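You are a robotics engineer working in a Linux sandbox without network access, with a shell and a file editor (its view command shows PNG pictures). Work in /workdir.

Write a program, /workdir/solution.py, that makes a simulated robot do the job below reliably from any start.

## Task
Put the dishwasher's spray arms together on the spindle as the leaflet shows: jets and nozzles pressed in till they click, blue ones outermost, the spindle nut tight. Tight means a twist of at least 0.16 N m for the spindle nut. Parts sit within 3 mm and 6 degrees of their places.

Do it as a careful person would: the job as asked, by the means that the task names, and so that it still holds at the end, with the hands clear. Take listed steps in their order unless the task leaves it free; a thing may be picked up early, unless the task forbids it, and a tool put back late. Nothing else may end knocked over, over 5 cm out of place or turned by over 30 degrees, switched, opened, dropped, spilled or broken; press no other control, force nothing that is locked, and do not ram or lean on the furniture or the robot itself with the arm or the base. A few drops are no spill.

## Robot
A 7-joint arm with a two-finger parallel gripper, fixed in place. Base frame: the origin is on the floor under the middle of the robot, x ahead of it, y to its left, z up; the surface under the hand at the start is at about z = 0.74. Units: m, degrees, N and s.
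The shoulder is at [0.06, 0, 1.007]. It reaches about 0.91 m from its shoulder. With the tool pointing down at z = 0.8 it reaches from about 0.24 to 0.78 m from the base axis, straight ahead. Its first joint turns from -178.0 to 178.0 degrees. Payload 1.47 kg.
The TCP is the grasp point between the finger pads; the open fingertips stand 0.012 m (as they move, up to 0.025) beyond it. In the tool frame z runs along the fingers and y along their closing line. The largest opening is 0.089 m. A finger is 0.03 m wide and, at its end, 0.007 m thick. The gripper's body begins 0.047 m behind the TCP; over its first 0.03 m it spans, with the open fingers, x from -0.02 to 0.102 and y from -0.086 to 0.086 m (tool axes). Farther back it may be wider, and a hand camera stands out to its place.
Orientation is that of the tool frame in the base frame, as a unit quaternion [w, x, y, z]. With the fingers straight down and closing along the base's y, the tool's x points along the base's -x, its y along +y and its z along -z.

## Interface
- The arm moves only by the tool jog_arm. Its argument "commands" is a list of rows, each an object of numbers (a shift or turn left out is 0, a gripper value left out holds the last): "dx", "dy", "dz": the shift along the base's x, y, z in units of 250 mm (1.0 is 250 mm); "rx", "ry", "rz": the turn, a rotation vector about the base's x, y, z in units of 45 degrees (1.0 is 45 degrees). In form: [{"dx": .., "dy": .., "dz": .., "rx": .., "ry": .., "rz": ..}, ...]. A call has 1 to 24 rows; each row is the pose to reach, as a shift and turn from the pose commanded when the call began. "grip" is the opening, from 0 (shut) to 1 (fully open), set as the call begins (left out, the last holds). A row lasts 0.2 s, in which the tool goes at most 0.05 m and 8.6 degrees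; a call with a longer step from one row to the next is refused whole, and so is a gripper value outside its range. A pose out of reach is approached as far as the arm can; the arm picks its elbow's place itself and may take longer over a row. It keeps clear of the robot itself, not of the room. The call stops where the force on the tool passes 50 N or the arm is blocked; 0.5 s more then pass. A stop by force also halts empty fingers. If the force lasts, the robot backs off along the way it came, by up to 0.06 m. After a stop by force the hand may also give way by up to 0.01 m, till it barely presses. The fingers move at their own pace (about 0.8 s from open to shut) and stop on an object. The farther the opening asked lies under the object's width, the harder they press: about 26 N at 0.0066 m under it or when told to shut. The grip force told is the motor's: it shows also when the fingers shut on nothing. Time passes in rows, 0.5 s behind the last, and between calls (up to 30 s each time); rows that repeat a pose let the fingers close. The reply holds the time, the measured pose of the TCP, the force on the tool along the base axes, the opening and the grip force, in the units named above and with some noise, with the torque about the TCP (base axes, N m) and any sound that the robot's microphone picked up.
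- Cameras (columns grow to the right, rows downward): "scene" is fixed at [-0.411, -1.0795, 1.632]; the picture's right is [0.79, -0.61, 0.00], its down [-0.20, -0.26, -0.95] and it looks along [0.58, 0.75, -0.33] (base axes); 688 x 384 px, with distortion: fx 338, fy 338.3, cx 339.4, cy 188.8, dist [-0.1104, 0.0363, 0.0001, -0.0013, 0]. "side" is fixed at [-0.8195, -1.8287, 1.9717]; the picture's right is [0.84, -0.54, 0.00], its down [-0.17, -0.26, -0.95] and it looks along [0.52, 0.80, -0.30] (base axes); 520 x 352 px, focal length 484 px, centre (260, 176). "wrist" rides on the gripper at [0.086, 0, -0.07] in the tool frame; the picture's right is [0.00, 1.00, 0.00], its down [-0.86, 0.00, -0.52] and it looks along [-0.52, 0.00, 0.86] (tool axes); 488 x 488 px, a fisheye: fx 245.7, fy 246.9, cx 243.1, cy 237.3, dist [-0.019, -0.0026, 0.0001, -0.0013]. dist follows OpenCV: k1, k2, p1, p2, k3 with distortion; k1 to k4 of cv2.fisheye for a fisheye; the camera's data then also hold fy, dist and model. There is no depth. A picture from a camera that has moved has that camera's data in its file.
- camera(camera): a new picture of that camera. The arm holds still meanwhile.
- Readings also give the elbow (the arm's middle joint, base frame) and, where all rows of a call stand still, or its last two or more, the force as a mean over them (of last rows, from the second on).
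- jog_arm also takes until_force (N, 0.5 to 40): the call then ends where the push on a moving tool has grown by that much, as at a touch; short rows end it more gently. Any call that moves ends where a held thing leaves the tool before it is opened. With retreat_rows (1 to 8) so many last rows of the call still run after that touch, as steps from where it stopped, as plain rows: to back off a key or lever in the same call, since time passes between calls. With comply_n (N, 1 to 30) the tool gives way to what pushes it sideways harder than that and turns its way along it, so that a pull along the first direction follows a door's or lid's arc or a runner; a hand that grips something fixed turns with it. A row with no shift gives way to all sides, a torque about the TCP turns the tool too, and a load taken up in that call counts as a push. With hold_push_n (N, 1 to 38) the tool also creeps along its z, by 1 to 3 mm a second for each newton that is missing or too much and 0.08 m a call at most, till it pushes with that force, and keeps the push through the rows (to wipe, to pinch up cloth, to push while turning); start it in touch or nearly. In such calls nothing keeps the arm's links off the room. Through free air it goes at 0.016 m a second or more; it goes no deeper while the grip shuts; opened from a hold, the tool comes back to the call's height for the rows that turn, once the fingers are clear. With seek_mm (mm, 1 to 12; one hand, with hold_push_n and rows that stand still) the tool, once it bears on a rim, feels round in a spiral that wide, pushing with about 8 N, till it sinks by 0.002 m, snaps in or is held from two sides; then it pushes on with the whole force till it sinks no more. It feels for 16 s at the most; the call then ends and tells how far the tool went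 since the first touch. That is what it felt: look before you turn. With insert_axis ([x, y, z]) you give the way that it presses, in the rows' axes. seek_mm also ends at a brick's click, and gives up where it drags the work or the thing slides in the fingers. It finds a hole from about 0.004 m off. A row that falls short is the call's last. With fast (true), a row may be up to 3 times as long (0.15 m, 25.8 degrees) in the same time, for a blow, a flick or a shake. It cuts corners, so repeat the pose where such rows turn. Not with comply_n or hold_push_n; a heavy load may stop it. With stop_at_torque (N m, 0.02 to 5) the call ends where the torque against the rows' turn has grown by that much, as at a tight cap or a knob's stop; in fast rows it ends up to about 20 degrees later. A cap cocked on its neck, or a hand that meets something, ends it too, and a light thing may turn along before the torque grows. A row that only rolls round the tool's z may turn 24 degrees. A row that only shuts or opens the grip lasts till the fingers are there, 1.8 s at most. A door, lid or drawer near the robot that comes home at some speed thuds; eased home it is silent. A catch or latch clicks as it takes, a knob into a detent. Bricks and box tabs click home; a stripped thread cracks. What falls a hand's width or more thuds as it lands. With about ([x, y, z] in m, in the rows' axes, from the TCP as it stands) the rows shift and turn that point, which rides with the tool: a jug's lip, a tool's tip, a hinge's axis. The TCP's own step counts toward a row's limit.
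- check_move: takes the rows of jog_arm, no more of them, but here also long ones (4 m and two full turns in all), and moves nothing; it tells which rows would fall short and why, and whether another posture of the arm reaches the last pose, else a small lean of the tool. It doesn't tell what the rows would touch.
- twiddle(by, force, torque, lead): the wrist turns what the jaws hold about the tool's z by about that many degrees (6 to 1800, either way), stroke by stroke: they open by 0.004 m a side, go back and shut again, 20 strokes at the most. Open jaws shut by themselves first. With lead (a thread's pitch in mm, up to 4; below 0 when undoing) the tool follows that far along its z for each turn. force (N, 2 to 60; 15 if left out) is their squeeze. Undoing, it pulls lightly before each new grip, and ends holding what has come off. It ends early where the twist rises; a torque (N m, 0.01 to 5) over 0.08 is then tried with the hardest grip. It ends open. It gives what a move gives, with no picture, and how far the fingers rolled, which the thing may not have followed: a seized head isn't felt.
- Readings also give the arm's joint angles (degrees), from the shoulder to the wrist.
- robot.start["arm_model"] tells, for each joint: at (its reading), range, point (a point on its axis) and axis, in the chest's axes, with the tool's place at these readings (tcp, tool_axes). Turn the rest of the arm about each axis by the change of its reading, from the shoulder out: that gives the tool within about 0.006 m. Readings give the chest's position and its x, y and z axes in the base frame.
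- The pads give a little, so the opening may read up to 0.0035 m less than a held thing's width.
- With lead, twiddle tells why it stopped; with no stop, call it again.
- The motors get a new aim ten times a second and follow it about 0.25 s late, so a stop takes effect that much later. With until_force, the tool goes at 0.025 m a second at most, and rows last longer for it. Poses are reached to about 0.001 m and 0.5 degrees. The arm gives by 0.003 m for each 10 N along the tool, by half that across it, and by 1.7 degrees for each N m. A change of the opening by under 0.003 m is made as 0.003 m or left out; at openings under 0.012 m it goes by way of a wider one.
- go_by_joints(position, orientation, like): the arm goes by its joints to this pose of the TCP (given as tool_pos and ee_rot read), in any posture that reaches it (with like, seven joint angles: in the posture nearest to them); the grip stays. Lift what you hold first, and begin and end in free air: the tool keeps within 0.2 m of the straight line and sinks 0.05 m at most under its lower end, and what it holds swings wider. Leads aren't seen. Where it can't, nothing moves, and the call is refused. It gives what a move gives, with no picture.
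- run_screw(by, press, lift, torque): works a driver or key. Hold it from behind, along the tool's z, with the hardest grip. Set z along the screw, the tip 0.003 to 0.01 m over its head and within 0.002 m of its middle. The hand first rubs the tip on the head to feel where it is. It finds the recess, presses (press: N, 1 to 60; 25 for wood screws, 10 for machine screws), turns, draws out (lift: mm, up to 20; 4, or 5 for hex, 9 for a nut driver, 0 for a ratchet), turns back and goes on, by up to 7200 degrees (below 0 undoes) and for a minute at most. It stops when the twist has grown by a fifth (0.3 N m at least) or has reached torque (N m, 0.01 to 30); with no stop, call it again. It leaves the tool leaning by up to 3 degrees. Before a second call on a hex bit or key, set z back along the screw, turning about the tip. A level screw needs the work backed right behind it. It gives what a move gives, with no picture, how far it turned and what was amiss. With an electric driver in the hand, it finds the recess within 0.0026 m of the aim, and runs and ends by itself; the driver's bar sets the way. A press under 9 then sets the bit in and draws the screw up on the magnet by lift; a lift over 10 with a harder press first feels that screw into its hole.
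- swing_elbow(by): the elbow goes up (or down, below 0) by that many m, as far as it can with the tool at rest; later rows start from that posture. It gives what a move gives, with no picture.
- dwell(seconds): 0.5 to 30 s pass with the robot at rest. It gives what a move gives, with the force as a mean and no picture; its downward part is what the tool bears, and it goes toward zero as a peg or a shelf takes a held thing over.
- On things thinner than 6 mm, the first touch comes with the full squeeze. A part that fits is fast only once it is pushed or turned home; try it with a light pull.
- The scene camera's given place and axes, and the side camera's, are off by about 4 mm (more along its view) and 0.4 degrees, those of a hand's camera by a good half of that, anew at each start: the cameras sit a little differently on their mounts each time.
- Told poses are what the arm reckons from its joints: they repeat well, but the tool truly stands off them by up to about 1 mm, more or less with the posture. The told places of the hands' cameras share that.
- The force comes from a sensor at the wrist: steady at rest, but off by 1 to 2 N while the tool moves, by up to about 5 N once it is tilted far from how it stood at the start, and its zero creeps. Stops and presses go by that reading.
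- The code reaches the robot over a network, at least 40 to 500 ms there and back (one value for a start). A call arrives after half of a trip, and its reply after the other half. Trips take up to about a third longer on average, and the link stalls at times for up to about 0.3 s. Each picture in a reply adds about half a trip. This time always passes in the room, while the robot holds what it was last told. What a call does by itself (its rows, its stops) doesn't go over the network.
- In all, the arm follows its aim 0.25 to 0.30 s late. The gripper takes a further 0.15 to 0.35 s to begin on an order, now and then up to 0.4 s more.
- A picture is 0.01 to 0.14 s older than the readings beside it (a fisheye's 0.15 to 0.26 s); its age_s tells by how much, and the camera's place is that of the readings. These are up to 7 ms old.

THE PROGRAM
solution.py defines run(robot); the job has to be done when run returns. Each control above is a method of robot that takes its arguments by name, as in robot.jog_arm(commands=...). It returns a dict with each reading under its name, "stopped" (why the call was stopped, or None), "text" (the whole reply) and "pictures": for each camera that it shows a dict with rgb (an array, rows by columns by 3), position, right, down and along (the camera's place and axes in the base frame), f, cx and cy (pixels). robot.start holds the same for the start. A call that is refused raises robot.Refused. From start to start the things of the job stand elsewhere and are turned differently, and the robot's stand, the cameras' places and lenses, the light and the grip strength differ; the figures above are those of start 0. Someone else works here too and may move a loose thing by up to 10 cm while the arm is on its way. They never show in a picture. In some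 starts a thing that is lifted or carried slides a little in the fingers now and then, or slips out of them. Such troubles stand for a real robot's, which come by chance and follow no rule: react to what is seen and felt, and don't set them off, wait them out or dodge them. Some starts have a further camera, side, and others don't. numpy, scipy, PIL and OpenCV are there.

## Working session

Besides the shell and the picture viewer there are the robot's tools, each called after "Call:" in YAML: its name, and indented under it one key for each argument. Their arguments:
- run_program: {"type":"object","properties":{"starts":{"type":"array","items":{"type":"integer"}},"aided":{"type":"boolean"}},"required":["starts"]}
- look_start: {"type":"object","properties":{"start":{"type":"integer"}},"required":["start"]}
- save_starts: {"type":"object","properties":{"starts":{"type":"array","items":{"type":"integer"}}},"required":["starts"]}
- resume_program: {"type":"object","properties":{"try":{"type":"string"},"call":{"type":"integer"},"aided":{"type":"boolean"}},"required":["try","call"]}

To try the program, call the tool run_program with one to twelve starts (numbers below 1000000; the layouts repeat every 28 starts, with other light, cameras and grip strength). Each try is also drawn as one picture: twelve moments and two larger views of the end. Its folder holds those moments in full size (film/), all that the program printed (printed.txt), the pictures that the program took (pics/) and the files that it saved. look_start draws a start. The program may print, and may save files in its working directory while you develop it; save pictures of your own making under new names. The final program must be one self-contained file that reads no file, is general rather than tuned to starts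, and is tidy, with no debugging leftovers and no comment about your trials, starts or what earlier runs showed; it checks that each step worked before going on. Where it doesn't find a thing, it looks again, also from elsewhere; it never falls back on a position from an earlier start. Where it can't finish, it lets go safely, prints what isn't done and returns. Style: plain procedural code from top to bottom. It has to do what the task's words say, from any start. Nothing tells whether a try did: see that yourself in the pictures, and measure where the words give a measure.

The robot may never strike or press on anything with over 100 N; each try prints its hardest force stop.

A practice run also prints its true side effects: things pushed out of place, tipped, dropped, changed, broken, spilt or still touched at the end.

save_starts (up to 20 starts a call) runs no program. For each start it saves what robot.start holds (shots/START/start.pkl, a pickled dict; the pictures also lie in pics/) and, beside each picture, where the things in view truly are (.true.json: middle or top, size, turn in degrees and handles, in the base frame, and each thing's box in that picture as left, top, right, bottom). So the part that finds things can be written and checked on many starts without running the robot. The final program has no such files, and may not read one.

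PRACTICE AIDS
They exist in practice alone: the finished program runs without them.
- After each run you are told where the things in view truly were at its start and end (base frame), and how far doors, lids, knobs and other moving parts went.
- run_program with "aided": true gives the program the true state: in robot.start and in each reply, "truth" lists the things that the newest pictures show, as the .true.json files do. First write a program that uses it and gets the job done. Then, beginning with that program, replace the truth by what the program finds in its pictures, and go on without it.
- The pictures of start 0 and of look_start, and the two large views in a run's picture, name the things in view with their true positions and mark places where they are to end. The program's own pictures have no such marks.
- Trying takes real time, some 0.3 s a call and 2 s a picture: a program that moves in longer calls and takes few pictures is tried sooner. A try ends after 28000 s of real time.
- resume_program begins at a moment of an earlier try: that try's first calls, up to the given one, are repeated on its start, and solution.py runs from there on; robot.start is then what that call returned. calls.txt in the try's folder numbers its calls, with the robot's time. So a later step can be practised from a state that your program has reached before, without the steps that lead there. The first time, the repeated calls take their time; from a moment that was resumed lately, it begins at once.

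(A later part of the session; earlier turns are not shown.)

```bash
cd /workdir && cat src/d_fit.py src/e_shapes.py src/f_see.py
```

```text
# ---------------------------------------------------------------- the camera

def project(view, points):
    x, y, z = np.moveaxis((points - view['eye']) @ view['axes'].T, -1, 0)
    r = np.hypot(x, y) + 1e-12
    t = np.arctan2(r, z)
    k, tt = view['dist'], t * t
    scale = t * (1 + tt * (k[0] + tt * (k[1] + tt * (k[2] + tt * k[3])))) / r
    return np.stack([view['cx'] + view['f'] * scale * x, view['cy'] + view['fy'] * scale * y], -1)


def sample(image, pixels, method=cv2.INTER_LINEAR):
    return cv2.remap(image, pixels.astype(np.float32), None, method)


def circle(centre, radius, count=24):
    """Points of a level circle, each with its tangent."""
    spokes = rot(2, np.arange(count) * 360 / count)
    return np.hstack([centre + radius * spokes[:, :, 0], spokes[:, :, 1]])


def stroke(a, b, count):
    """Points of a straight edge, each with its tangent."""
    a, b = np.array(a, float), np.array(b, float)
    along = (np.arange(count)[:, None] + 0.5) / count
    return np.hstack([a + along * (b - a), np.tile(unit(b - a), (count, 1))])


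def outline(kind, eye):
    """The edges of a part that show from eye, in the part's own frame."""
    if kind in WIRES:
        return WIRES[kind]
    profile, rims = np.array(PROFILES[kind]) * MM, np.array(RIMS.get(kind, ())) * MM
    edges = [circle(h * Z, r, 24 if r < 0.02 else 48) for r, h in profile]
    for (r0, h0), (r1, h1) in zip(profile, profile[1:]):
        graze = (r0 + (r1 - r0) * (eye[2] - h0) / max(h1 - h0, 1e-9)) / max(norm(eye[:2]), 1e-9)
        if h1 > h0 and abs(graze) < 1:
            for side in (1, -1):
                spoke = rot(2, heading(eye) + side * np.degrees(np.arccos(graze)))[:, 0]
                edges.append(stroke(r0 * spoke + h0 * Z, r1 * spoke + h1 * Z, min(int((h1 - h0) / 0.0015) + 1, 20)))

    def meets(points, distances):
        ray = points[:, None, :3] + unit(eye - points[:, :3])[:, None] * distances[:, None]
        girth = np.interp(ray[..., 2], profile[:, 1] + 1e-8 * np.arange(len(profile)), profile[:, 0], 0, 0)
        return (norm(ray[..., :2]) < girth - 1e-5).any(1)

    edges = np.vstack(edges)
    edges = np.vstack([edges[~meets(edges, -np.geomspace(1e-4, 0.003, 6))]]
                      + [circle(h * Z, r, 24 if r < 0.02 else 48) for r, h in rims if eye[2] > h + 0.02])
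    return edges[~meets(edges, np.geomspace(1e-4, 0.15, 50))]


def find_edges(view, edges, reach):
    """For each expected edge point the nearest clear edge in the picture: its place, normal and weight."""
    pixels = project(view, edges[:, :3])
    along = unit(project(view, edges[:, :3] + 1e-4 * edges[:, 3:]) - pixels)
    normal = along[:, ::-1] * [1, -1]
    steps = np.arange(-reach - 0.75, reach + 0.76, 0.25)
    grid = pixels[:, None] + steps[:, None] * normal[:, None]
    colour = sum(sample(view['rgb'], grid + s * along[:, None], cv2.INTER_CUBIC) for s in (-0.7, 0, 0.7)) / 3
    slope, steps = norm(colour[:, 4:] - colour[:, :-4]), steps[3:-3]
    before, here, after = slope[:, :-2], slope[:, 1:-1], slope[:, 2:]
    merit = here * (here >= before) * (here > after) * np.exp(-0.7 * (steps / reach) ** 2)
    best = np.arange(len(edges)), merit.argmax(1)
    offset = steps[best[1]] + np.clip((before - after) / (8 * (before - 2 * here + after) - 1e-9), -0.2, 0.2)[best]
    weight = np.clip((here[best] - 4) / 14, 0, 1) * (merit[best] > 0)
    seen = sample(view['clear'], pixels[None])[0] > 0.99
    return pixels + offset[:, None] * normal, normal, weight * seen, seen


def shifts(size, *directions):
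    return [np.r_[size * np.asarray(d, float), 0, 0, 0] for d in directions]


def turns(size, *axes):
    return [np.r_[0, 0, 0, size * np.asarray(a, float)] for a in axes]


def fit(kind, p, R, views, freedoms, reaches=(3, 2, 1.5, 1.5)):
    """Moves a part's outline onto the pictures' edges, along freedoms that are scaled to their likely size.

    Returns the pose and the share of the outline that the pictures bear out.
    """
    basis, x = np.array(freedoms), np.zeros(len(freedoms))

    def placed(amounts):
        move = amounts @ basis
        return p + move[:3], turned(move[3:]) @ R

    def misses(amounts):
        at, turn = placed(amounts)
        return np.concatenate([np.sum((project(v, at + own @ turn.T) - spot) * normal, 1) for v, own, spot, normal in found])

    for reach in reaches:
        at, turn = placed(x)
        found, weights, seen = [], [], 0
        for view in views:
            own = outline(kind, (view['eye'] - at) @ turn)
            spot, normal, weight, shown = find_edges(view, np.hstack([at + own[:, :3] @ turn.T, own[:, 3:] @ turn.T]), reach)
            found.append((view, own[:, :3], spot, normal))
            weights.append(weight)
            seen += shown.sum()
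        weights, miss = np.concatenate(weights), misses(x)
        slopes = np.stack([(misses(x + 0.01 * e) - miss) / 0.01 for e in np.eye(len(x))], 1)
        step = np.zeros(len(x))
        for spread in (0.7, 0.4, 0.25, 0.2, 0.2):
            trust = weights / (1 + ((miss + slopes @ step) / (spread * reach)) ** 2) ** 2 / 0.5 ** 2
            step = -np.linalg.solve(slopes.T * trust @ slopes + np.eye(len(x)), slopes.T * trust @ miss + x)
        x = x + step
    return *placed(x), float(weights @ (np.abs(miss + slopes @ step) < 0.7) / max(seen, 12))


# ---------------------------------------------------------------- the shapes (mm, upright, from the face that they seat on)

JET = [(3.4, -10), (4.8, -8.3), (4.8, 0), (9, 0), (9, 12), (7, 14)]
PROFILES = {
    'grey jet': JET,
    'blue jet': JET,
    'nozzle': [(2.5, -10), (3.8, -8.3), (3.8, 0), (7.5, 0), (7.5, 11), (5.5, 13)],
    'ring': [(18, 0), (18, 10)],
    'spacer': [(12, 0), (12, 24)],
    'nut': [(16, 0), (16, 18)],
    'spindle': [(45, 0), (45, 7), (20, 7), (20, 35), (6, 35), (6, 112), (4, 112), (4, 126)],
}
RIMS = {'ring': [(18, 10), (6.7, 10)], 'spacer': [(12, 24), (6.7, 24)], 'nut': [(4.5, 18)],
        'spindle': [(45, 7), (20, 35), (4, 126)]}
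PLUGS = ('grey jet', 'blue jet', 'nozzle')
ARMS = {
    'wide arm': dict(reach=180, side=18, deck=18, hub=17, top=24, bore=5.15, holes=(50, 100, 150), rings=(150,)),
    'narrow arm': dict(reach=155, side=12, deck=14, hub=11, top=18, bore=4.2, holes=(60, 125), rings=()),
}
COUNTS = {'ring': 1, 'wide arm': 1, 'grey jet': 4, 'blue jet': 2, 'spacer': 1, 'narrow arm': 1, 'nozzle': 4, 'nut': 1}
RACK_HOLES = [np.array([x, y, 16]) * MM for x in range(-100, 101, 50) for y in (-25, 25)]


def in_metres(edges):
    return np.vstack(edges) * [MM, MM, MM, 1, 1, 1]


def frame(x, y, z, long, short):
    return ([stroke([-x, s * y, z], [x, s * y, z], long) for s in (1, -1)]
            + [stroke([s * x, -y, z], [s * x, y, z], short) for s in (1, -1)])


def arm_edges(reach, side, deck, hub, top, bore, holes, rings):
    return in_metres(frame(reach - 12, side, deck, 50, 10) + [circle(top * Z, hub), circle(top * Z, 6.7)]
                     + [circle(s * x * X + deck * Z, bore) for x in holes for s in (1, -1)]
                     + [circle(s * x * X + deck * Z, 12.4) for x in rings for s in (1, -1)])


WIRES = {kind: arm_edges(**sizes) for kind, sizes in ARMS.items()}
WIRES['rack'] = in_metres(frame(125, 45, 16, 50, 20) + [circle(hole / MM, 6.1, 12) for hole in RACK_HOLES])
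WIRES['foot'] = in_metres([circle(7 * Z, 45, 90)])
WIRES['leaflet'] = in_metres([stroke([0, -210, 3], [0, 210, 3], 100)])


# ---------------------------------------------------------------- pictures

CAMERA_AT = np.array([0.0857, 0, -0.0695])
CAMERA_AXES = np.array([Y, -rot(1, -31.13)[:, 0], rot(1, -31.13)[:, 2]])


def blot(mask, view, points):
    """Blanks what the hull of the points covers in a picture."""
    hull = cv2.convexHull(np.clip(project(view, points), -2000, 2000).astype(np.float32))
    cv2.fillConvexPoly(mask, np.round(hull * 8).astype(np.int32), 0, cv2.LINE_8, 3)


def make_view(picture, p, width):
    """A wrist picture with its corrected place, and masks of what the lens and the fingers leave free."""
    R = np.array([picture['right'], picture['down'], picture['along']]).T @ CAMERA_AXES
    view = {key: picture[key] for key in ('f', 'fy', 'cx', 'cy', 'dist')}
    view.update(rgb=picture['rgb'].astype(np.float32), p=p, R=R, eye=p + R @ WORLD['eye'], axes=WORLD['axes'] @ R.T)
    rows, columns = np.indices(view['rgb'].shape[:2])
    view['open'] = ((np.hypot(columns - view['cx'], rows - view['cy']) < 250) & (rows < 380)).astype(np.float32)
    view['clear'] = view['open'].copy()
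    half, tip = width / 2 / MM, tip_of(width) / MM
    for s in (1, -1):
        for low, high in (((-16, half - 1, tip - 42), (18, half + 8, tip - 1)), ((-10, half, tip - 45), (12, half + 13, tip - 14)),
                          ((-18, half - 2, -45), (20, half + 20, tip - 37)), ((-18, 5, -50), (20, half + 45, tip - 50))):
            blot(view['clear'], view, p + corners(low, high) * [MM, s * MM, MM] @ R.T)
    return view


def finger_edges(width):
    half, tip, edges = width / 2 / MM, tip_of(width) / MM, []
    for s in (1, -1):
        edges += [stroke([-10, s * half, tip - 1.8], [12, s * half, tip - 1.8], 14),
                  stroke([-13.9, s * half, tip - 7], [-13.9, s * half, tip - 32], 14),
                  stroke([16.5, s * (half + 6.8), tip - 4], [16.5, s * (half + 6.8), tip - 16], 12),
                  stroke([16.5, s * (half + 3.2), tip - 2.9], [16.5, s * (half + 5.8), tip - 2.9], 6)]
    return in_metres(edges)


def calibrate(views, width):
    """Finds how the camera sits on its mount, from where the open fingers show in its pictures."""
    WIRES['fingers'] = finger_edges(width)
    seen = [dict(v, eye=np.zeros(3), axes=CAMERA_AXES, clear=v['open']) for v in views]
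    p, R, support = fit('fingers', -CAMERA_AT, EYE3, seen, shifts(2 * MM, X, Y, Z) + turns(0.15, X, Y, Z), (9, 7, 5, 3, 2, 1.5, 1.5))
    if support < 0.5:
        raise Trouble('the fingers do not show clearly in the wrist camera')
    WORLD['eye'], WORLD['axes'] = -p @ R, CAMERA_AXES @ R


def level_grid(low, high, step, z):
    x, y = np.meshgrid(np.arange(low[0], high[0], step), np.arange(low[1], high[1], step), indexing='ij')
    return np.stack([x, y, np.full_like(x, z)], -1)


def worth(view, points):
    """How much a picture tells about these points: more from near by and from straight above."""
    away = view['eye'] - points
    steep = away[..., 2] / norm(away)
    return np.clip(steep - 0.45, 0, 1) * steep * (0.3 / np.maximum(norm(away), 0.15)) ** 2


def search(kind, views, low, high, yaws, avoid=()):
    """The best match of a flat outline with the edges in all the pictures, among places from low to high."""
    wire, step = WIRES[kind], 2 * MM
    rim = int(norm(wire[:, :2]).max() / step) + 2
    grid = level_grid(np.array(low) - rim * step, np.array(high) + rim * step, step, TABLE + np.median(wire[:, 2]))
    field, total = 0, 0.02
    for view in views:
        pixels = project(view, grid)
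        flat = sample(view['rgb'], pixels)
        slope = cv2.Sobel(flat, -1, 0, 1) + 1j * cv2.Sobel(flat, -1, 1, 0)
        weight = worth(view, grid) * cv2.erode(sample(view['clear'], pixels), np.ones((5, 5)))
        field = field + weight * (slope ** 2).sum(2) / ((np.abs(slope) ** 2).sum(2) + 50 ** 2)
        total = total + weight
    field = (field / total * (clearance(grid[..., None, :], 0, avoid) > 0.004)).astype(np.complex64)
    best = (-1, None, None)
    for yaw in yaws:
        R = rot(2, yaw)
        stencil = np.zeros((2 * rim + 1, 2 * rim + 1), np.complex64)
        cells = np.round(wire[:, :3] @ R.T / step).astype(int) + rim
        np.add.at(stencil, (cells[:, 0], cells[:, 1]), -(wire[:, 3:] @ R.T @ [1, 1j, 0]) ** 2 / len(wire))
        score = sum(cv2.matchTemplate(part(field).copy(), part(stencil).copy(), cv2.TM_CCORR) for part in (np.real, np.imag))
        i, j = np.unravel_index(score.argmax(), score.shape)
        if score[i, j] > best[0]:
            best = (float(score[i, j]), np.r_[grid[i + rim, j + rim, :2], TABLE], R)
    return best


def tints(view):
    """How red, blue, brass-coloured and dark each pixel is, beside the table's own colour."""
    if 'tints' not in view:
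        logs = np.log(cv2.GaussianBlur(view['rgb'], (0, 0), 0.6) + 10)
        light = logs.mean(2)
        plain = (view['clear'] > 0) & (np.ptp(logs, axis=2) < 0.3)
        plain &= light >= np.percentile(light[plain], 30)
        r, g, b = np.moveaxis(logs - np.median(logs[plain], 0), -1, 0)
        span = int(0.05 * view['f'] / (view['eye'][2] - TABLE)) | 1
        lit = np.minimum(cv2.morphologyEx(light, cv2.MORPH_CLOSE, np.ones((span, span))), np.percentile(light[plain], 70))
        red, blue = np.clip((r - g - 0.2) / 0.3, 0, 1), np.clip((b - r - 0.33) / 0.3, 0, 1)
        brass = np.clip((g - b - 0.1) / 0.3, 0, 1) * (1 - red)
        dull = np.clip((lit - light - 0.12) / 0.2, 0, 1) * (1 - np.maximum(np.maximum(red, blue), brass))
        dull *= np.clip(np.maximum((b - r) / 0.1, (lit - light - 0.4) / 0.3), 0.3, 1)
        view['tints'] = dict(red=red, blue=blue, brass=brass, dull=dull)
    return view['tints']


TINTS = {'red': ('ring',), 'blue': ('blue jet',), 'brass': ('nozzle',), 'dull': ('grey jet', 'spacer', 'nut')}
TINT_OF = {kind: tint for tint, kinds in TINTS.items() for kind in kinds}


def ways_to_rest(kind, on_rack):
    """The turns in which a part can rest on a level top, each with the offset from its middle to its origin."""
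    (_, bottom), *_, (_, top) = PROFILES[kind]
    if kind in PLUGS:
        ways = [lying(yaw) for yaw in range(0, 360, 15)] + [rot(0, 180)]
    else:
        ways = [EYE3] + [lying(yaw) for yaw in range(0, 180, 15)]
    for R in ways:
        up = (top - bottom) / 2 if abs(R[2, 2]) > 0.5 else girth(kind) / 2 / MM
        yield R, (up * Z - R[:, 2] * (top + bottom) / 2) * MM
    if on_rack and kind in PLUGS:
        yield EYE3, np.zeros(3)


def girth(kind):
    return 2 * MM * (ARMS[kind]['side'] if kind in ARMS else max(r for r, _ in PROFILES[kind]))


def cover(mask, grid, view, points):
    """Marks what the hull of the points covers of a level grid, as the picture has it."""
    ray = points - view['eye']
    ray[:, 2] = np.minimum(ray[:, 2], -0.02)
    cells = (view['eye'] + ray * (grid[0, 0, 2] - view['eye'][2]) / ray[:, 2:] - grid[0, 0])[:, 1::-1] / (grid[1, 0, 0] - grid[0, 0, 0])
    cv2.fillConvexPoly(mask, np.round(cv2.convexHull(cells.astype(np.float32)) * 8).astype(np.int32), 1, cv2.LINE_8, 3)


def silhouette(kind, p, R, view, grid):
    mask = np.zeros(grid.shape[:2], np.uint8)
    hoops = [p + circle(h * MM * Z, r * MM, 16)[:, :3] @ R.T for r, h in PROFILES[kind]]
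    for pair in zip(hoops, hoops[1:]):
        cover(mask, grid, view, np.vstack(pair))
    return mask


def top_view(view, tint, grid):
    """A tint on a level grid, and where it counts: not on the hand, nor on a big thing that has this tint too."""
    hidden, pixels = np.zeros(grid.shape[:2], np.uint8), project(view, grid)
    big = [solid for name, solid in WORLD['fixed'].items() if name != 'table' and (name != 'rack' or tint == 'brass')]
    big += [solid for part in WORLD['parts'] if part['kind'] in ARMS or part.get('mounted') for solid in solids_of(part)]
    for solid in big:
        cover(hidden, grid, view, hull_of(solid, 0.001))
    return sample(tints(view)[tint], pixels), sample(view['clear'], pixels) * (1 - hidden)


def identify(tint, spot, views):
    """The part of this tint, and its pose, whose silhouette best fills a patch of the pictures."""
    on_rack = clearance(spot[None], 0, [WORLD['fixed']['rack']]) < 0
    floor = np.r_[spot[:2], TABLE + on_rack * RACK_HOLES[0][2]]
    grid = level_grid(spot - 0.0405, spot + 0.0405, MM, floor[2] + 0.009)
    patches = [(view, *top_view(view, tint, grid)) for view in views if worth(view, spot) > 0]
    patches = [(worth(view, spot) * counts[28:53, 28:53].mean() ** 2 + 1e-6, view, ((2 * flat - 1) * counts).astype(np.float32))
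               for view, flat, counts in patches]
    patches = sorted(patches, key=lambda patch: -patch[0])[:2]
    found = []
    for kind in TINTS[tint]:
        guesses = []
        for R, offset in ways_to_rest(kind, on_rack):
            score = 0
            for share, view, patch in patches:
                inside = silhouette(kind, floor + offset, R, view, grid[9:-9, 9:-9])
                stencil = 2 * inside.astype(np.float32) - cv2.dilate(inside, np.ones((7, 7)))
                score = score + share * cv2.matchTemplate(patch, stencil, cv2.TM_CCORR) / max(np.abs(stencil).sum(), 1)
            i, j = np.unravel_index(score.argmax(), score.shape)
            guesses.append((score[i, j] / sum(patch[0] for patch in patches), floor + offset + np.array([i - 9, j - 9, 0]) * MM, R))
        for match, p, R in sorted(guesses, key=lambda guess: -guess[0])[:4]:
            if match > 0.25:
                p, R, support = fit(kind, p, R, [patch[1] for patch in patches], resting_freedoms(kind, R))
                found.append(dict(kind=kind, p=p, R=R, support=support, merit=float(match) + support))
    return max(found, key=lambda part: part['merit'], default=None)


def resting_freedoms(kind, R):
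    freedoms = shifts(3 * MM, X, Y) + shifts(0.3 * MM, Z)
    if kind in ARMS:
        return freedoms + turns(2, Z)
    return freedoms if abs(R[2, 2]) > 0.7 else freedoms + turns(10, Z) + turns(2, unit(np.cross(Z, R[:, 2])))


def middle_of(part):
    profile = PROFILES.get(part['kind'], [(0, 0)])
    return part['p'] + part['R'][:, 2] * (profile[0][1] + profile[-1][1]) / 2 * MM


def small_parts(views, low, high):
    """The rings, sleeves, nuts, jets and nozzles that lie about between two corners, surest first."""
    grid, found, parts = level_grid(low, high, 2 * MM, TABLE + 0.009), [], []
    for tint in TINTS:
        mosaic, total = 0, 0.02
        for view in views:
            flat, counts = top_view(view, tint, grid)
            mosaic, total = mosaic + flat * counts * worth(view, grid), total + counts * worth(view, grid)
        mosaic = cv2.GaussianBlur(mosaic / total, (0, 0), 4.5 if tint in ('red', 'dull') else 2.5)
        peaks = np.argwhere((mosaic == ndimage.maximum_filter(mosaic, 9)) & (mosaic > 0.18))
        found += [identify(tint, grid[i, j], views) for i, j in peaks]
    for part in sorted(filter(None, found), key=lambda part: -part['merit']):
        if all(norm(middle_of(part) - middle_of(other)) > 0.012 for other in parts):
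            parts.append(part)
    return parts
```

```bash
cd /workdir && cat src/g_move.py src/h_plan.py
```

```text
# ---------------------------------------------------------------- moving

def command(name, **arguments):
    """Gives the robot one order and keeps its readings."""
    robot = WORLD['robot']
    try:
        WORLD['now'] = reply = getattr(robot, name)(**arguments)
    except robot.Refused as refusal:
        raise Trouble(f'the robot refused {name}: {refusal}') from None
    return reply


def pose():
    w, x, y, z = WORLD['now']['ee_rot']
    return np.array(WORLD['now']['tool_pos']), Rotation.from_quat([x, y, z, w]).as_matrix()


def joints():
    return np.array(WORLD['now']['joint angles'])


def look():
    return make_view(WORLD['robot'].camera(camera='wrist')['pictures']['wrist'], pose()[0], WORLD['now']['width'])


def row(shift=np.zeros(3), turn=np.zeros(3)):
    return dict(zip(('dx', 'dy', 'dz', 'rx', 'ry', 'rz'), map(float, np.r_[shift / 0.25, turn / 45])))


def grip(width):
    return command('jog_arm', commands=[row()], grip=float(np.clip(width / WIDEST, 0, 1)))['width']


def line(p, R=None, step=0.04, **options):
    """Goes straight to a pose. With until_force a touch may end it early; then the answer is True."""
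    R = pose()[1] if R is None else R
    for _ in range(8):
        start, turn = pose()
        shift, turn = p - start, turn_of(R @ turn.T)
        needed = int(max(1, np.ceil(norm(shift) / step), np.ceil(norm(turn) / 8)))
        count = min(needed, 23)
        rows = [row(shift * i / needed, turn * i / needed) for i in [*range(1, count + 1), count]]
        stopped = command('jog_arm', commands=rows, **options)['stopped']
        if stopped and 'until_force' in options and 'force' in stopped:
            return True
        if stopped or norm(pose()[0] - start - shift * count / needed) > 0.006 + 0.0003 * options.get('until_force', 0):
            raise Trouble(stopped or 'the arm fell short of its aim')
        if count == needed:
            return False
    raise Trouble('the way is too long')


def settle(p, R):
    """Takes up what a move has left over."""
    for _ in range(2):
        if norm(pose()[0] - p) > 0.4 * MM or norm(turn_of(R @ pose()[1].T)) > 0.7:
            line(p, R)


def by_joints(q):
    p, R, _ = forward(q)
    x, y, z, w = map(float, Rotation.from_matrix(R).as_quat())
    reply = command('go_by_joints', position=p.tolist(), orientation=[w, x, y, z], like=q.tolist())
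    if reply['stopped'] or norm(pose()[0] - p) > 0.01:
        raise Trouble(reply['stopped'] or 'the arm fell short of its aim')


def travel(p, R, q=None):
    """Goes to a pose in free air, rising as far as it takes to keep the arm, the hand and its load clear of everything."""
    among, (start, turn), held = solids(), pose(), WORLD['held']
    hand = hand_balls(WORLD['now']['width'])
    balls = np.vstack([hand, part_balls(held)]) if held else hand
    q = best_posture(p, R, among, joints())[0] if q is None else q
    if q is None:
        raise Trouble('a pose is out of reach')

    def way_out(at, facing, near, height):
        if height <= at[2]:
            return near
        for inward in (0, 0.4, 1, 2):
            end = at + (height - at[2]) * (Z - inward * unit(at * [1, 1, 0]))
            posture = best_posture(end, facing, among, near, 1 / 10)[0]
            gaps = hand_gap(np.linspace(at, end, 15), facing, hand, among)
            if posture is not None and norm(posture - near) < 75 and posture[3] > min(near[3], 40) and gaps.min() > min(gaps[0], 0.004) - MM:
                return posture
        return None

    def sweep_gap(a, b):
        path = np.linspace(a, b, int(np.abs(b - a).max() / 2) + 3)
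        return min(hand_gap(*forward(path)[:2], balls, among).min(), arm_gap(path, among).min())

    middle = np.array([heading(start + p), -15, 0, 110, 0, 60, 0])
    for via in ([], [middle]):
        for first, last in ((0, 0), (0.9, 0), (0.9, 0.9), (0.94, 0), (0.94, 0.94), (1.0, 0.94), (1.0, 1.0), (1.06, 1.06)):
            stops = [way_out(start, turn, joints(), first), *via, way_out(p, R, q, last)]
            if stops[0] is not None and stops[-1] is not None and all(sweep_gap(a, b) > 0.015 for a, b in zip(stops, stops[1:])):
                if first > start[2]:
                    line(forward(stops[0])[0], turn)
                for stop in stops[1:]:
                    by_joints(stop)
                if last > p[2]:
                    line(p, R)
                return
    raise Trouble('there is no clear way')


# ---------------------------------------------------------------- choosing grasps

HOVER = 0.06
STRAIN = 9.0


def is_upright(part):
    return part['R'][2, 2] > 0.7


def is_lying(part):
    return abs(part['R'][2, 2]) < 0.7


def floor_under(part):
    """The height of the top that a part rests on."""
    lowest = part['p'][2] if is_upright(part) else min(hull_of(s)[:, 2].min() for s in solids_of(part))
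    return lowest if lowest > TABLE + 0.005 else TABLE


def holds(part):
    """Where the pads can meet a part: that point, the width there and the tool's heading."""
    kind, p, R = part['kind'], part['p'], part['R']
    if kind in ARMS:
        return [(p + R @ [x * MM, 0, ARMS[kind]['deck'] * 0.7 * MM], girth(kind), heading(R[:, 0]) + turn)
                for x in (0, 12, -12, 26, -26) for turn in (0, 180)]
    bottom, top = PROFILES[kind][0][1] * MM, PROFILES[kind][-1][1] * MM
    if not is_lying(part):
        return [(p + R[:, 2] * top * (0.7 if is_upright(part) else 0.35), girth(kind), yaw) for yaw in range(0, 360, 15)]
    yaw = heading(R[:, 2])
    return ([(p + R[:, 2] * min(top / 2, 0.0066), girth(kind), yaw + turn) for turn in (0, 180)]
            + [(p + R[:, 2] * (top + bottom) / 2, top - bottom, yaw + turn) for turn in (90, 270)])


def fingertips(width):
    return corners((-0.0155, -width / 2 - 0.007, tip_of(width)), (0.0155, width / 2 + 0.007, tip_of(width)))


def grasps(part, among):
    """Grasps that keep the fingers off everything else, each with its cost; the arm's reach is not yet weighed."""
    found, floor = [], floor_under(part)
    rolls = (0, 6, -6, 12, -12) if part['kind'] in ARMS or is_lying(part) else (0,)
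    for spot, width, yaw in holds(part):
        for pitch, roll, inset in itertools.product((-10, -5, 0, 12, 25, 38, 50), rolls, (5, 10, 15, 25)):
            R = tool(yaw, pitch, roll)
            p = spot - R @ [(inset - 15) * MM, 0, tip_of(width)]
            lowest = (p + fingertips(width + 0.004) @ R.T)[:, 2].min()
            depth = (lowest - floor - 0.001) / -R[2, 2]
            if depth > 0.0025:
                cost = (roll / 6) ** 2 + max(0.0055 - depth, 0) / 0.001 + (pitch / 60) ** 2
                if part['kind'] in ARMS:
                    cost += (norm((spot - part['p'])[:2]) / 0.02) ** 2
                found.append(dict(p=p + R[:, 2] * min(depth, 0.022), R=R, width=width, cost=cost))
    others, kept = [s for s in among if s is not WORLD['fixed']['table']], []
    for width in {g['width'] for g in found}:
        group = [g for g in found if g['width'] == width]
        p, R = np.array([g['p'] for g in group]), np.array([g['R'] for g in group])
        off_table = hand_gap(p, R, hand_balls(width)[-14:], [WORLD['fixed']['table']]) > 0.004
        for play in (0.014, 0.007):
            gap = np.min([hand_gap(p + z * Z, R, hand_balls(width + play), others) for z in (0, 0.01, 0.025, 0.04, HOVER)], 0)
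            kept += [dict(g, open=width + play, cost=g['cost'] + (play < 0.01) + (max(0.006 - room, 0) / 0.003) ** 2)
                     for g, room, fine in zip(group, gap, off_table) if fine and room > (0.003 if play > 0.01 else 0.0008)]
    return sorted(kept, key=lambda g: g['cost'])


def strain_at(p, R, among, rise, near=None):
    """The posture for hovering over a pose, and the strain of coming down from there."""
    q, high = best_posture(p + rise * Z, R, among, near)
    if high > STRAIN:
        return None, np.inf
    low, strain = best_posture(p, R, among, q, 1 / 10)
    return (q, max(high, strain)) if strain <= STRAIN and norm(low - q) < 60 else (None, np.inf)


def relative(part, p, R):
    """A part's pose in the frame of a tool that stands at p, R."""
    return dict(part, p=(part['p'] - p) @ R, R=R.T @ part['R'])


def hand_for(held, p, R):
    """The tool's pose that brings a held part to p, R."""
    turn = R @ held['R'].T
    return p - turn @ held['p'], turn


def can_seat(held):
    """Whether a grasp leaves the part's seating face free and lets the camera look down on it."""
    axis, tips = held['R'][:, 2], fingertips(girth(held['kind']))
    level = abs(axis[1]) < 0.25 and axis[0] > -0.1 and axis[2] < 0.1
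    return level and ((tips * [1, 0, 1] - held['p']) @ axis).min() > 0.0004


def deliveries(held, seat, spins, among):
    """The turns about a seat's axis in which the hand can bring a held part down on it, best first."""
    balls, found = hand_balls(girth(held['kind']) + 0.008), []
    balls[:, 3] -= 0.002 * (balls[:, 3] < 0.004)
    for spin in spins:
        R = seat['R'] @ rot(2, spin)
        p, turn = hand_for(held, seat['p'], R)
        if hand_gap(p + np.linspace(0, seat['rise'], 8)[:, None] * Z, turn, balls, among).min() > 0.0005:
            q, strain = strain_at(p, turn, among, seat['rise'])
            if q is not None:
                found.append((strain, R, q))
    return sorted(found, key=lambda way: way[0])


def spins_for(held, seat):
    """An arm keeps its seat's heading; a round part may take any that points the tool away from the robot."""
    if held['kind'] in ARMS:
        return 0, 180
    own = heading(seat['R'].T @ seat['p']) - heading(held['R'].T @ (X + Z))
    return [own + turn for turn in range(-90, 91, 15)]


def plan(part, among, weigh):
    """The cheapest grasp, with the cost of what follows it given by weigh; None if there is none."""
    best, tried = None, 0
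    for grasp in grasps(part, among):
        if tried > 60 or (best and grasp['cost'] > best['total'] - 0.5):
            break
        after = weigh(relative(part, grasp['p'], grasp['R']))
        if np.isfinite(after) and not (best and grasp['cost'] + after > best['total']):
            q, strain = strain_at(grasp['p'], grasp['R'], among, HOVER, joints())
            tried += bool(best)
            if q is not None and not (best and grasp['cost'] + after + strain >= best['total']):
                best = dict(grasp, q=q, total=grasp['cost'] + after + strain)
    return best


def plan_direct(part, seat, among, there=None):
    """A grasp in which the part can go straight to its seat."""
    known = {}

    def weigh(held):
        if not can_seat(held):
            return np.inf
        key = tuple(np.round(np.r_[held['p'] * 300, held['R'][:, 2] * 20]))
        if key not in known:
            ways = deliveries(held, seat, spins_for(held, seat), there or among)
            known[key] = ways[0][0] if ways else np.inf
        return known[key]

    return plan(part, among, weigh)
```

```bash
cd /workdir && cat src/i_survey.py src/j_job.py
```

```text
# ---------------------------------------------------------------- looking around

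def camera_over(x, y, z, pitch, yaw=0.0):
    R = tool(yaw, pitch)
    return np.array([x, y, z]) - R @ CAMERA_AT, R


def close_views(views, p):
    return [view for view in views if worth(view, p) > 0.1]


def locate(kind, views, low, high, yaws, avoid, model=None):
    """Finds a big thing by its outline and measures it."""
    score, p, R = search(kind, views, low, high, yaws, avoid)
    if score < 0.45 or not close_views(views, p):
        raise Trouble(f'the {model or kind} is not to be seen')
    freedoms = shifts(3 * MM, X, Y) + shifts(0.3 * MM, Z) + turns(2, Z) * (len(yaws) > 1)
    p, R, support = fit(model or kind, p, R, close_views(views, p), freedoms)
    return dict(kind=model or kind, p=p, R=R, support=support)


def map_fixtures(views):
    fixed = WORLD['fixed']
    rack = locate('rack', views, (0.45, -0.4), (0.85, 0.6), range(-8, 9, 2), ())
    fixed['rack'] = block(rack['p'] + 0.008 * Z, (0.125, 0.045, 0.008), rack['R'])
    spindle = locate('foot', views, (0.45, rack['p'][1] - 0.5), (0.85, rack['p'][1]), [0], [fixed['rack']], 'spindle')
    fixed.update({f'spindle {i}': solid for i, solid in enumerate(solids_of(spindle))})
    WORLD['spindle'] = p = np.r_[spindle['p'][:2], TABLE]
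    WORLD['area'] = np.array([0.28, p[1] - 0.47]), np.array([0.98, p[1] + 0.47])


def map_arms(views, kinds):
    for kind in kinds:
        avoid = [solid for name, solid in WORLD['fixed'].items() if name != 'table']
        avoid += [solid for part in WORLD['parts'] if part['kind'] in ARMS for solid in solids_of(part)]
        WORLD['parts'].append(locate(kind, views, *WORLD['area'], np.arange(0, 180, 1.5), avoid))


def map_surroundings(views):
    """Enters the leaflet, which leans back behind the spindle, and the work places to either side."""
    x, y, _ = WORLD['spindle']
    avoid = [solid for solid in solids() if solid is not WORLD['fixed']['table']]
    _, p, R = search('leaflet', views, (x + 0.1, y - 0.3), (1.0, y + 0.2), range(-10, 11), avoid)
    lean = rot(1, 30)
    WORLD['fixed']['leaflet'] = block(p + R @ lean @ [0.045, 0, 0.15], (0.05, 0.22, 0.16), R @ lean)
    for side, name in ((1, 'left'), (-1, 'right')):
        WORLD['fixed'][f'things {name}'] = block((x + 0.05, y + side * 0.77, TABLE), (0.19, 0.3, 0.05))
        WORLD['fixed'][f'leaflet {name}'] = block((x + 0.14, y + side * 0.79, TABLE) + lean @ [0.05, 0, 0.15], (0.05, 0.3, 0.16), lean)


def scan():
    """Pictures of the whole work place, from two rows of places above it."""
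    x, y, _ = WORLD['spindle']
    grip(WIDEST)
    views = []
    for ahead, pitch, order in ((0.03, 15, 1), (-0.17, 18, -1)):
        for aside in (-0.3, -0.08, 0.14, 0.34)[::order]:
            p, R = camera_over(x + ahead, np.clip(y + aside, -0.42, 0.42), 1.03, pitch)
            (line if views else travel)(p, R)
            views.append(look())
    return views


def first_look():
    """Calibrates the camera from high above the table, and finds the spindle and the rack."""
    WORLD['fixed']['unseen'] = block((0.75, 0, TABLE), (0.5, 1.5, 0.15))
    grip(WIDEST)
    pictures = []
    for y in (0.15, -0.15):
        p, R = camera_over(0.6, y, 1.12, 15)
        (line if pictures else travel)(p, R)
        pictures.append((WORLD['robot'].camera(camera='wrist')['pictures']['wrist'], pose()[0], WORLD['now']['width']))
    calibrate([make_view(*picture) for picture in pictures], WORLD['now']['width'])
    map_fixtures([make_view(*picture) for picture in pictures])
    del WORLD['fixed']['unseen']


def survey():
    """Finds all the parts that are not yet in place."""
    views = scan()
    WORLD['parts'] = mounted = [part for part in WORLD['parts'] if part.get('mounted')]
    if not mounted:
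        map_fixtures(views)
    map_arms(views, [kind for kind in ARMS if not mounted_part(kind)])
    if 'leaflet' not in WORLD['fixed']:
        map_surroundings(views)
    WORLD['parts'] += [part for part in small_parts(views, *WORLD['area']) if part['merit'] > 1]


def mounted_part(kind):
    return next((part for part in WORLD['parts'] if part['kind'] == kind and part.get('mounted')), None)


def forget(part):
    WORLD['parts'] = [other for other in WORLD['parts'] if other is not part]


def refresh(view, centre, reach):
    """Brings the small loose parts around a place up to date with a new picture."""
    fresh = [part for part in small_parts([view], centre - reach - 0.02, centre + reach + 0.02) if part['merit'] > 1.1]
    for part in list(WORLD['parts']):
        if part['kind'] in ARMS or part.get('mounted'):
            continue
        spot = middle_of(part)
        same = next((new for new in fresh if new['kind'] == part['kind'] and norm(middle_of(new) - spot) < 0.012), None)
        flat, counts = top_view(view, TINT_OF[part['kind']], level_grid(spot - 0.012, spot + 0.012, MM, spot[2]))
        if same:
            fresh = [new for new in fresh if new is not same]
            if same['merit'] > part['merit'] - 0.15 or norm(spot - centre) < 0.012:
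                part.update(same)
        elif norm((spot - centre)[:2]) < reach and counts.mean() > 0.6 and (flat * counts).mean() < 0.15:
            forget(part)
    WORLD['parts'] += [new for new in fresh if new['merit'] > 1.35 and clearance(middle_of(new)[None], 0, solids()) > 0]


# ---------------------------------------------------------------- handling parts

STACK = {'ring': 35, 'wide arm': 45, 'spacer': 69, 'narrow arm': 93, 'nut': 124}
ARM_HEADING = 90


def known(part):
    return any(part is other for other in WORLD['parts'])


def level_frame(part):
    """A frame on the part's middle that only turns about the vertical, as far as the part's shape shows that turn."""
    axis = part['R'][:, 0] if part['kind'] in ARMS else part['R'][:, 2] if is_lying(part) else X
    return np.r_[middle_of(part)[:2], 0], rot(2, heading(axis))


def follow(grasp, before, part):
    """The grasp, shifted and turned as the part has been found to be."""
    (a, A), (b, B) = level_frame(before), level_frame(part)
    return dict(grasp, p=b + B @ A.T @ (grasp['p'] - a), R=B @ A.T @ grasp['R'])


def take(part, grasp):
    """Picks a part up. If it does not lie as was thought, that is noted and the answer is False."""
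    if abs(WORLD['now']['width'] - grasp['open']) > 0.002:
        grip(grasp['open'])
    travel(grasp['p'] + HOVER * Z, grasp['R'], grasp['q'])
    before, above = dict(part), look()
    if part['kind'] in ARMS:
        part['p'], part['R'], support = fit(part['kind'], part['p'], part['R'], [above], resting_freedoms(part['kind'], part['R']), (6, 4, 3, 2, 1.5))
        if support < 0.5:
            forget(part)
    refresh(above, middle_of(part), 0.06)
    if not known(part) or norm(middle_of(part) - middle_of(before)) > 0.005 or angle_between(part['R'][:, 2], before['R'][:, 2]) > 15:
        return False
    grasp, others = follow(grasp, before, part), [s for s in solids([part]) if s is not WORLD['fixed']['table']]
    if hand_gap(grasp['p'] + np.linspace(0, HOVER, 7)[:, None] * Z, grasp['R'], hand_balls(grasp['open']), others).min() < -0.0003:
        return False
    line(grasp['p'] + 0.04 * Z, grasp['R'])
    touched = line(grasp['p'], grasp['R'], step=0.005, until_force=5)
    before, (p, R) = dict(part), (part['p'], part['R'])
    beside = look()
    beside['clear'] = beside['open']
    freedoms = resting_freedoms(part['kind'], R) + shifts(MM, Z)
    support = fit(part['kind'], p, R, [beside], freedoms)[2]
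    part['p'], part['R'], _ = fit(part['kind'], p, R, [above, beside], freedoms)
    note('beside', support, (part['p'] - p) / MM, angle_between(part['R'][:, 2], R[:, 2]))
    if support < 0.45 or norm((part['p'] - p)[:2]) > 0.003 or (touched and pose()[0][2] > grasp['p'][2] + 0.002):
        line(pose()[0] + HOVER * Z)
        refresh(look(), middle_of(part), 0.06)
        return False
    grasp = follow(grasp, before, part)
    if not touched:
        settle(grasp['p'], grasp['R'])
    width = grip(0)
    if not grasp['width'] - 0.004 < width < grasp['width'] + 0.003:
        grip(grasp['open'])
        line(pose()[0] + HOVER * Z)
        refresh(look(), middle_of(part), 0.06)
        return False
    forget(part)
    WORLD['held'] = held = relative(part, *pose())
    held['p'][1] -= middle_of(held)[1]
    line(pose()[0] + 0.03 * Z)
    return True


def measure_held(view):
    """Measures how the held part sits in the fingers, in case it has slid or turned."""
    held, tries = WORLD['held'], []
    seen = dict(view, eye=WORLD['eye'], axes=WORLD['axes'], clear=view['open'])
    for dx, dz in ((0, 0), (3, 0), (-3, 0), (0, 3), (-6, 0), (0, 6)):
        loose = 3 if dx or dz else 1
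        freedoms = shifts(loose * MM, X) + shifts(loose * 0.4 * MM, Z) + shifts(0.4 * MM, Y) + turns(3 * loose, Y) + turns(2, X, Z)
        p, R, support = fit(held['kind'], held['p'] + np.array([dx, 0, dz]) * MM, held['R'], [seen], freedoms)
        tries.append((support - 0.1 * (loose > 1), p, R))
        if support > 0.8:
            break
    support, p, R = max(tries, key=lambda t: t[0])
    note('held', held['kind'], support, len(tries), (p - held['p']) / MM, turn_of(R @ held['R'].T), 'at', p / MM, R[:, 2] * 100)
    held['p'], held['R'] = p, R
    return support


def seat_on_spindle(kind):
    return dict(p=WORLD['spindle'] + STACK[kind] * MM * Z, R=rot(2, ARM_HEADING), rise=(142 - STACK[kind]) * MM)


def seat_in_arm(arm, hole):
    return dict(p=arm['p'] + arm['R'] @ hole, R=arm['R'], rise=0.025)


def carry(seat):
    """Brings the held part over its seat; the answer is its turn there."""
    held = WORLD['held']
    ways = deliveries(held, seat, spins_for(held, seat), solids())
    if not ways:
        raise Trouble(f"the {held['kind']} cannot be brought to its place in this grasp")
    _, R, q = min(ways, key=lambda way: way[0] + norm(way[2] - joints()) / 150)
    travel(*hand_for(held, seat['p'] + seat['rise'] * Z, R), q)
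    return R


def held_pose():
    p, R = pose()
    return p + R @ WORLD['held']['p'], R @ WORLD['held']['R']


def aimed(p, axis):
    """The tool's pose that puts the held part at p with its axis along the given one, by the least turn."""
    R = held_pose()[1]
    return hand_for(WORLD['held'], p, turned(unit(np.cross(R[:, 2], axis)) * angle_between(R[:, 2], axis)) @ R)


def let_go(play=0.008):
    grip(WORLD['now']['width'] + play)
    WORLD['held'] = None


def thread_on(seat):
    """Lowers the held ring, arm or sleeve down the spindle to its seat."""
    kind = WORLD['held']['kind']
    carry(seat)
    measure_held(look())
    settle(*aimed(seat['p'] + seat['rise'] * Z, Z))
    line(*aimed(seat['p'] - 0.003 * Z, Z), step=0.005, until_force=7)
    note('seated', (held_pose()[0] - seat['p']) / MM)
    if held_pose()[0][2] > seat['p'][2] + 0.003:
        raise Trouble('stuck on the spindle')
    WORLD['parts'].append(dict(kind=kind, p=seat['p'], R=rot(2, heading(held_pose()[1][:, 0])), mounted=True, filled=[]))
    let_go(0.012)


def measure_arm(arm, view):
    """Measures how a mounted arm has turned and tilted on the spindle."""
    seat = seat_on_spindle(arm['kind'])['p']
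    level = rot(2, heading(arm['R'][:, 0]))
    freedoms = shifts(MM, X, Y, Z) + turns(3, Z) + turns(2, level[:, 1]) + turns(1, level[:, 0])
    tries = [fit(arm['kind'], seat, rot(2, turn) @ arm['R'], [view], freedoms, (5, 3, 2, 1.5, 1.5)) for turn in (0, 2, -2, 4, -4)]
    arm['p'], arm['R'], support = max(tries, key=lambda t: t[2])
    note('arm', support, (arm['p'] - seat) / MM, heading(arm['R'][:, 0]), arm['R'][2, :2] * 57.3)
    return support
```

View /workdir/start0/pics/000_scene.png

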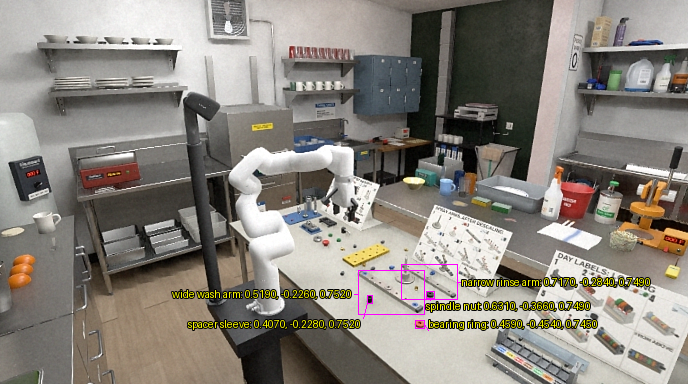

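```bash
cd /workdir && ls runs runs/015_start9 runs/015_start9/* | head -100; cat runs/015_start9/log.txt | cut -c1-260; cat tmp/v.py
```

```text
runs/015_start9/calls.txt
runs/015_start9/film.png
runs/015_start9/log.txt
runs/015_start9/p1.pkl
runs/015_start9/p10.pkl
runs/015_start9/p11.pkl
runs/015_start9/p12.pkl
runs/015_start9/p13.pkl
runs/015_start9/p14.pkl
runs/015_start9/p15.pkl
runs/015_start9/p16.pkl
runs/015_start9/p17.pkl
runs/015_start9/p2.pkl
runs/015_start9/p3.pkl
runs/015_start9/p4.pkl
runs/015_start9/p5.pkl
runs/015_start9/p6.pkl
runs/015_start9/p7.pkl
runs/015_start9/p8.pkl
runs/015_start9/p9.pkl
runs/015_start9/printed.txt
runs/015_start9/solution.py

runs:
002_start1
004_start0
005_start0
006_start0
007_start0
008_start0
009_start0
010_start0
011_start0
012_start0
013_start1
013_start11
013_start3
013_start4
014_start0
014_start13
014_start15
014_start18
014_start22
014_start25
014_start7
014_start9
015_start9

runs/015_start9:
calls.txt
film
film.png
log.txt
p1.pkl
p10.pkl
p11.pkl
p12.pkl
p13.pkl
p14.pkl
p15.pkl
p16.pkl
p17.pkl
p2.pkl
p3.pkl
p4.pkl
p5.pkl
p6.pkl
p7.pkl
p8.pkl
p9.pkl
pics
printed.txt
solution.py

runs/015_start9/film:
00_0s.png
01_5s.png
02_17s.png
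03_22s.png
04_27s.png
05_48s.png
06_53s.png
07_66s.png
08_72s.png
09_79s.png
10_95s.png
11_95s.png

runs/015_start9/pics:
000_scene.json
000_scene.png
000_side.json
000_side.png
000_wrist.json
000_wrist.png
004_wrist.json
004_wrist.png
006_wrist.json
006_wrist.png
010_wrist.json
1 0.9s grip<first_look<run {'grip': 1.0} [0.3702, 0.2458, 1.0717] F[0.0, -0.1, -0.2] w0.0888  
2 5.0s by_joints<travel<first_look  [0.5353, 0.1501, 1.0307] F[0.0, 0.5, -0.1] w0.0888   q[ 14.  -7.   6. 118.  -5.  55.  21.]
3 PIC p1 first_look<run<<module>
4 8.0s line<first_look<run  [0.535, -0.1506, 1.0305] F[-0.3, 0.0, 0.2] w0.0888  
5 PIC p2 first_look<run<<module>
6 9.7s grip<scan<survey {'grip': 1.0} [0.5349, -0.1501, 1.0305] F[-0.1, -0.1, 0.3] w0.0888  
7 11.6s by_joints<travel<scan  [0.6155, -0.405, 0.9406] F[0.1, 0.0, 0.0] w0.0888   q[-31.  36. -11.  74.  19.  59. -48.]
8 PIC p3 look<scan<survey
9 14.2s line<scan<survey  [0.6153, -0.1829, 0.9412] F[0.2, 0.2, -0.1] w0.0888  
10 PIC p4 look<scan<survey
11 17.0s line<scan<survey  [0.6149, 0.0357, 0.9405] F[0.2, 0.1, 0.3] w0.0888  
12 PIC p5 look<scan<survey
13 19.6s line<scan<survey  [0.616, 0.2359, 0.9402] F[-0.1, 0.5, 0.2] w0.0888  
14 PIC p6 look<scan<survey
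15 22.1s line<scan<survey  [0.4193, 0.235, 0.9371] F[0.2, 0.5, 0.0] w0.0888  
16 PIC p7 look<scan<survey
17 24.5s line<scan<survey  [0.4205, 0.036, 0.9382] F[0.2, 0.5, 0.3] w0.0888  
18 PIC p8 look<scan<survey
19 27.1s line<scan<survey  [0.4205, -0.1845, 0.9371] F[0.2, 0.4, 0.4] w0.0888  
20 PIC p9 look<scan<survey
21 29.9s line<scan<survey  [0.4202, -0.4039, 0.9375] F[0.4, 0.0, 0.3] w0.0888  
22 PIC p10 look<scan<survey
    wide arm [ 519.98 -248.36  739.75] 0.91
    narrow arm [ 728.12 -166.51  739.56] 0.92
    blue jet [768.51  59.57 748.88] 0.99
    blue jet [662.46 316.85 748.76] 0.97
    spacer [ 577.64 -481.95  751.61] 0.97
    nozzle [575.57  58.6  747.4 ] 0.93
    ring [ 615.35 -244.19  744.73] 0.97
    nozzle [660.52  21.44 747.47] 0.92
    grey jet [594.04 -15.09 748.89] 0.98
    grey jet [414.37 109.74 749.27] 0.96
    grey jet [409.17  38.77 749.22] 0.95
    nozzle [692.42 256.99 747.28] 0.89
    nozzle [861.73 153.51 747.55] 0.91
    nut [ 661.37 -404.27  748.92] 0.84
    grey jet [809.5  136.58 748.98] 0.98
23 40.2s grip<take<run {'grip': 0.5630630630630631} [0.4201, -0.4037, 0.9374] F[0.2, 0.0, 0.3] w0.05  
24 43.2s by_joints<travel<take  [0.6114, -0.2465, 0.8291] F[-0.1, 0.0, 0.3] w0.05   q[ -25.   29.   -8.  109.   64.   42. -111.]
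25 PIC p11 look<take<run
26 45.0s line<take<run  [0.6098, -0.2476, 0.8089] F[0.1, 0.1, 0.2] w0.05  
27 47.6s line<take<run {'until_force': 5} [0.6115, -0.2468, 0.7704] F[0.4, 0.1, -0.1] w0.05  
28 PIC p12 look<take<run
    beside 0.79 [-0.06 -0.18  0.22] 0.00
29 49.2s line<settle<take  [0.61, -0.2474, 0.7693] F[0.2, 0.2, -0.3] w0.05  
30 50.4s line<settle<take  [0.6108, -0.2472, 0.7693] F[0.0, 0.2, 0.2] w0.05  
31 51.8s grip<take<run {'grip': 0.0} [0.6108, -0.2471, 0.7695] F[0.0, 0.3, 0.3] w0.0356  
32 53.0s line<take<run  [0.6113, -0.2473, 0.7995] F[0.6, 0.0, 0.0] w0.0356  
33 54.9s line<travel<carry  [0.6106, -0.2465, 0.9396] F[0.3, 0.1, 0.0] w0.0356  
34 56.3s by_joints<travel<carry  [0.6477, -0.1067, 0.9396] F[0.5, 0.4, -0.2] w0.0356   q[ -12.   19.  -11.  105.   51.   56. -102.]
35 57.6s line<travel<carry  [0.6462, -0.1103, 0.9112] F[0.3, 0.1, -0.2] w0.0356  
36 PIC p13 look<thread_on<run
    held ring 0.71 6 [-0.14 -0.28  0.33] [0.23 0.89 0.18] at [-14.47  -0.27  26.18] [ 60.67   0.38 -79.49]
37 59.3s line<settle<thread_on  [0.6471, -0.1081, 0.9121] F[0.1, 0.3, -0.1] w0.0352  
38 60.5s line<settle<thread_on  [0.6472, -0.1081, 0.911] F[0.1, 0.3, 0.1] w0.0352  
39 65.9s line<thread_on<run {'until_force': 7} [0.6473, -0.1085, 0.8045] F[-0.5, 0.9, 3.5] w0.0352  
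    seated [ 0.19 -0.24 -0.08]
40 67.5s grip<let_go<thread_on {'grip': 0.5315315315315315} [0.6472, -0.1088, 0.8021] F[0.2, 0.3, -0.1] w0.0476  
41 68.8s line<run<<module>  [0.6474, -0.109, 0.852] F[0.2, 0.4, -0.1] w0.0476  
42 PIC p14 look<run<<module>
    T bearing ring [0.651, -0.105, 0.78] -149.00 0 [0.775, 0.785]
43 72.3s grip<take<run {'grip': 0.5630630630630631} [0.647, -0.1089, 0.8524] F[0.2, 0.0, 0.0] w0.0504  
44 74.0s by_joints<travel<take  [0.5187, -0.2624, 0.8277] F[0.2, 0.2, 0.1] w0.0504   q[ -22.   26.  -13.  107.   19.   56. -132.]
45 PIC p15 look<take<run
46 75.7s line<take<run  [0.5185, -0.2613, 0.8076] F[-0.1, 0.3, 0.0] w0.0504  
47 78.5s line<take<run {'until_force': 5} [0.5178, -0.262, 0.767] F[-0.1, 0.1, -0.1] w0.0504  
48 PIC p16 look<take<run
    beside 0.86 [ 0.19  0.03 -0.2 ] 0.00
49 80.2s line<settle<take  [0.5178, -0.2621, 0.7682] F[0.2, 0.2, 0.1] w0.0504  
50 81.3s line<settle<take  [0.5185, -0.2624, 0.767] F[0.2, 0.0, 0.1] w0.0504  
51 83.4s grip<take<run {'grip': 0.0} [0.518, -0.2622, 0.7674] F[-0.1, 0.0, 0.3] w0.036  
52 84.6s line<take<run  [0.5182, -0.2613, 0.7974] F[0.3, -0.1, -2.6] w0.036  
53 86.5s line<travel<carry  [0.518, -0.2623, 0.9401] F[0.2, 0.1, -2.4] w0.036  
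54 87.8s by_joints<travel<carry  [0.6497, -0.1185, 0.9397] F[0.6, -0.3, -2.1] w0.036   q[ -12.   30.   -5.   81.   15.   73. -111.]
55 89.1s line<travel<carry  [0.6501, -0.1184, 0.9096] F[0.2, 0.2, -2.5] w0.036  
56 PIC p17 look<thread_on<run
    held wide arm 0.79 6 [-0.09  0.02 -0.08] [-0.42  0.24 -0.07] at [ 7.57  0.02 29.81] [ 20.42  -0.71 -97.89]
57 94.7s line<thread_on<run {'until_force': 7} [0.65, -0.118, 0.8158] F[-0.2, -0.2, -2.0] w0.036 stopped in row 21: the force on the tool changed by as much as was ask 
    seated [-0.03  0.18  3.12]
import sys,glob; sys.path.insert(0,'/workdir')
from vis0 import *
# usage: v.py run crop(x0,y0,size) scale cols names...
run=sorted(glob.glob(f'/workdir/runs/{sys.argv[1]}*'))[-1]; x,y,s=map(int,sys.argv[2].split(',')); out=int(sys.argv[3]); cols=int(sys.argv[4]); ims=[]
for n in sys.argv[5:]:
    im=load(f'{run}/{n}.pkl')['rgb'] if not n.isdigit() else cv2.imread(f'{run}/pics/{int(n):03d}_wrist.png')[:,:,::-1]
    im=cv2.resize(im[y:y+s,x:x+s,::-1],(out,out),interpolation=cv2.INTER_CUBIC); cv2.putText(im,n,(5,18),0,0.6,(0,0,255),2); ims.append(im)
while len(ims)%cols: ims.append(ims[0]*0)
cv2.imwrite('/workdir/tmp/a.png',np.vstack([np.hstack(ims[r:r+cols]) for r in range(0,len(ims),cols)]))
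```

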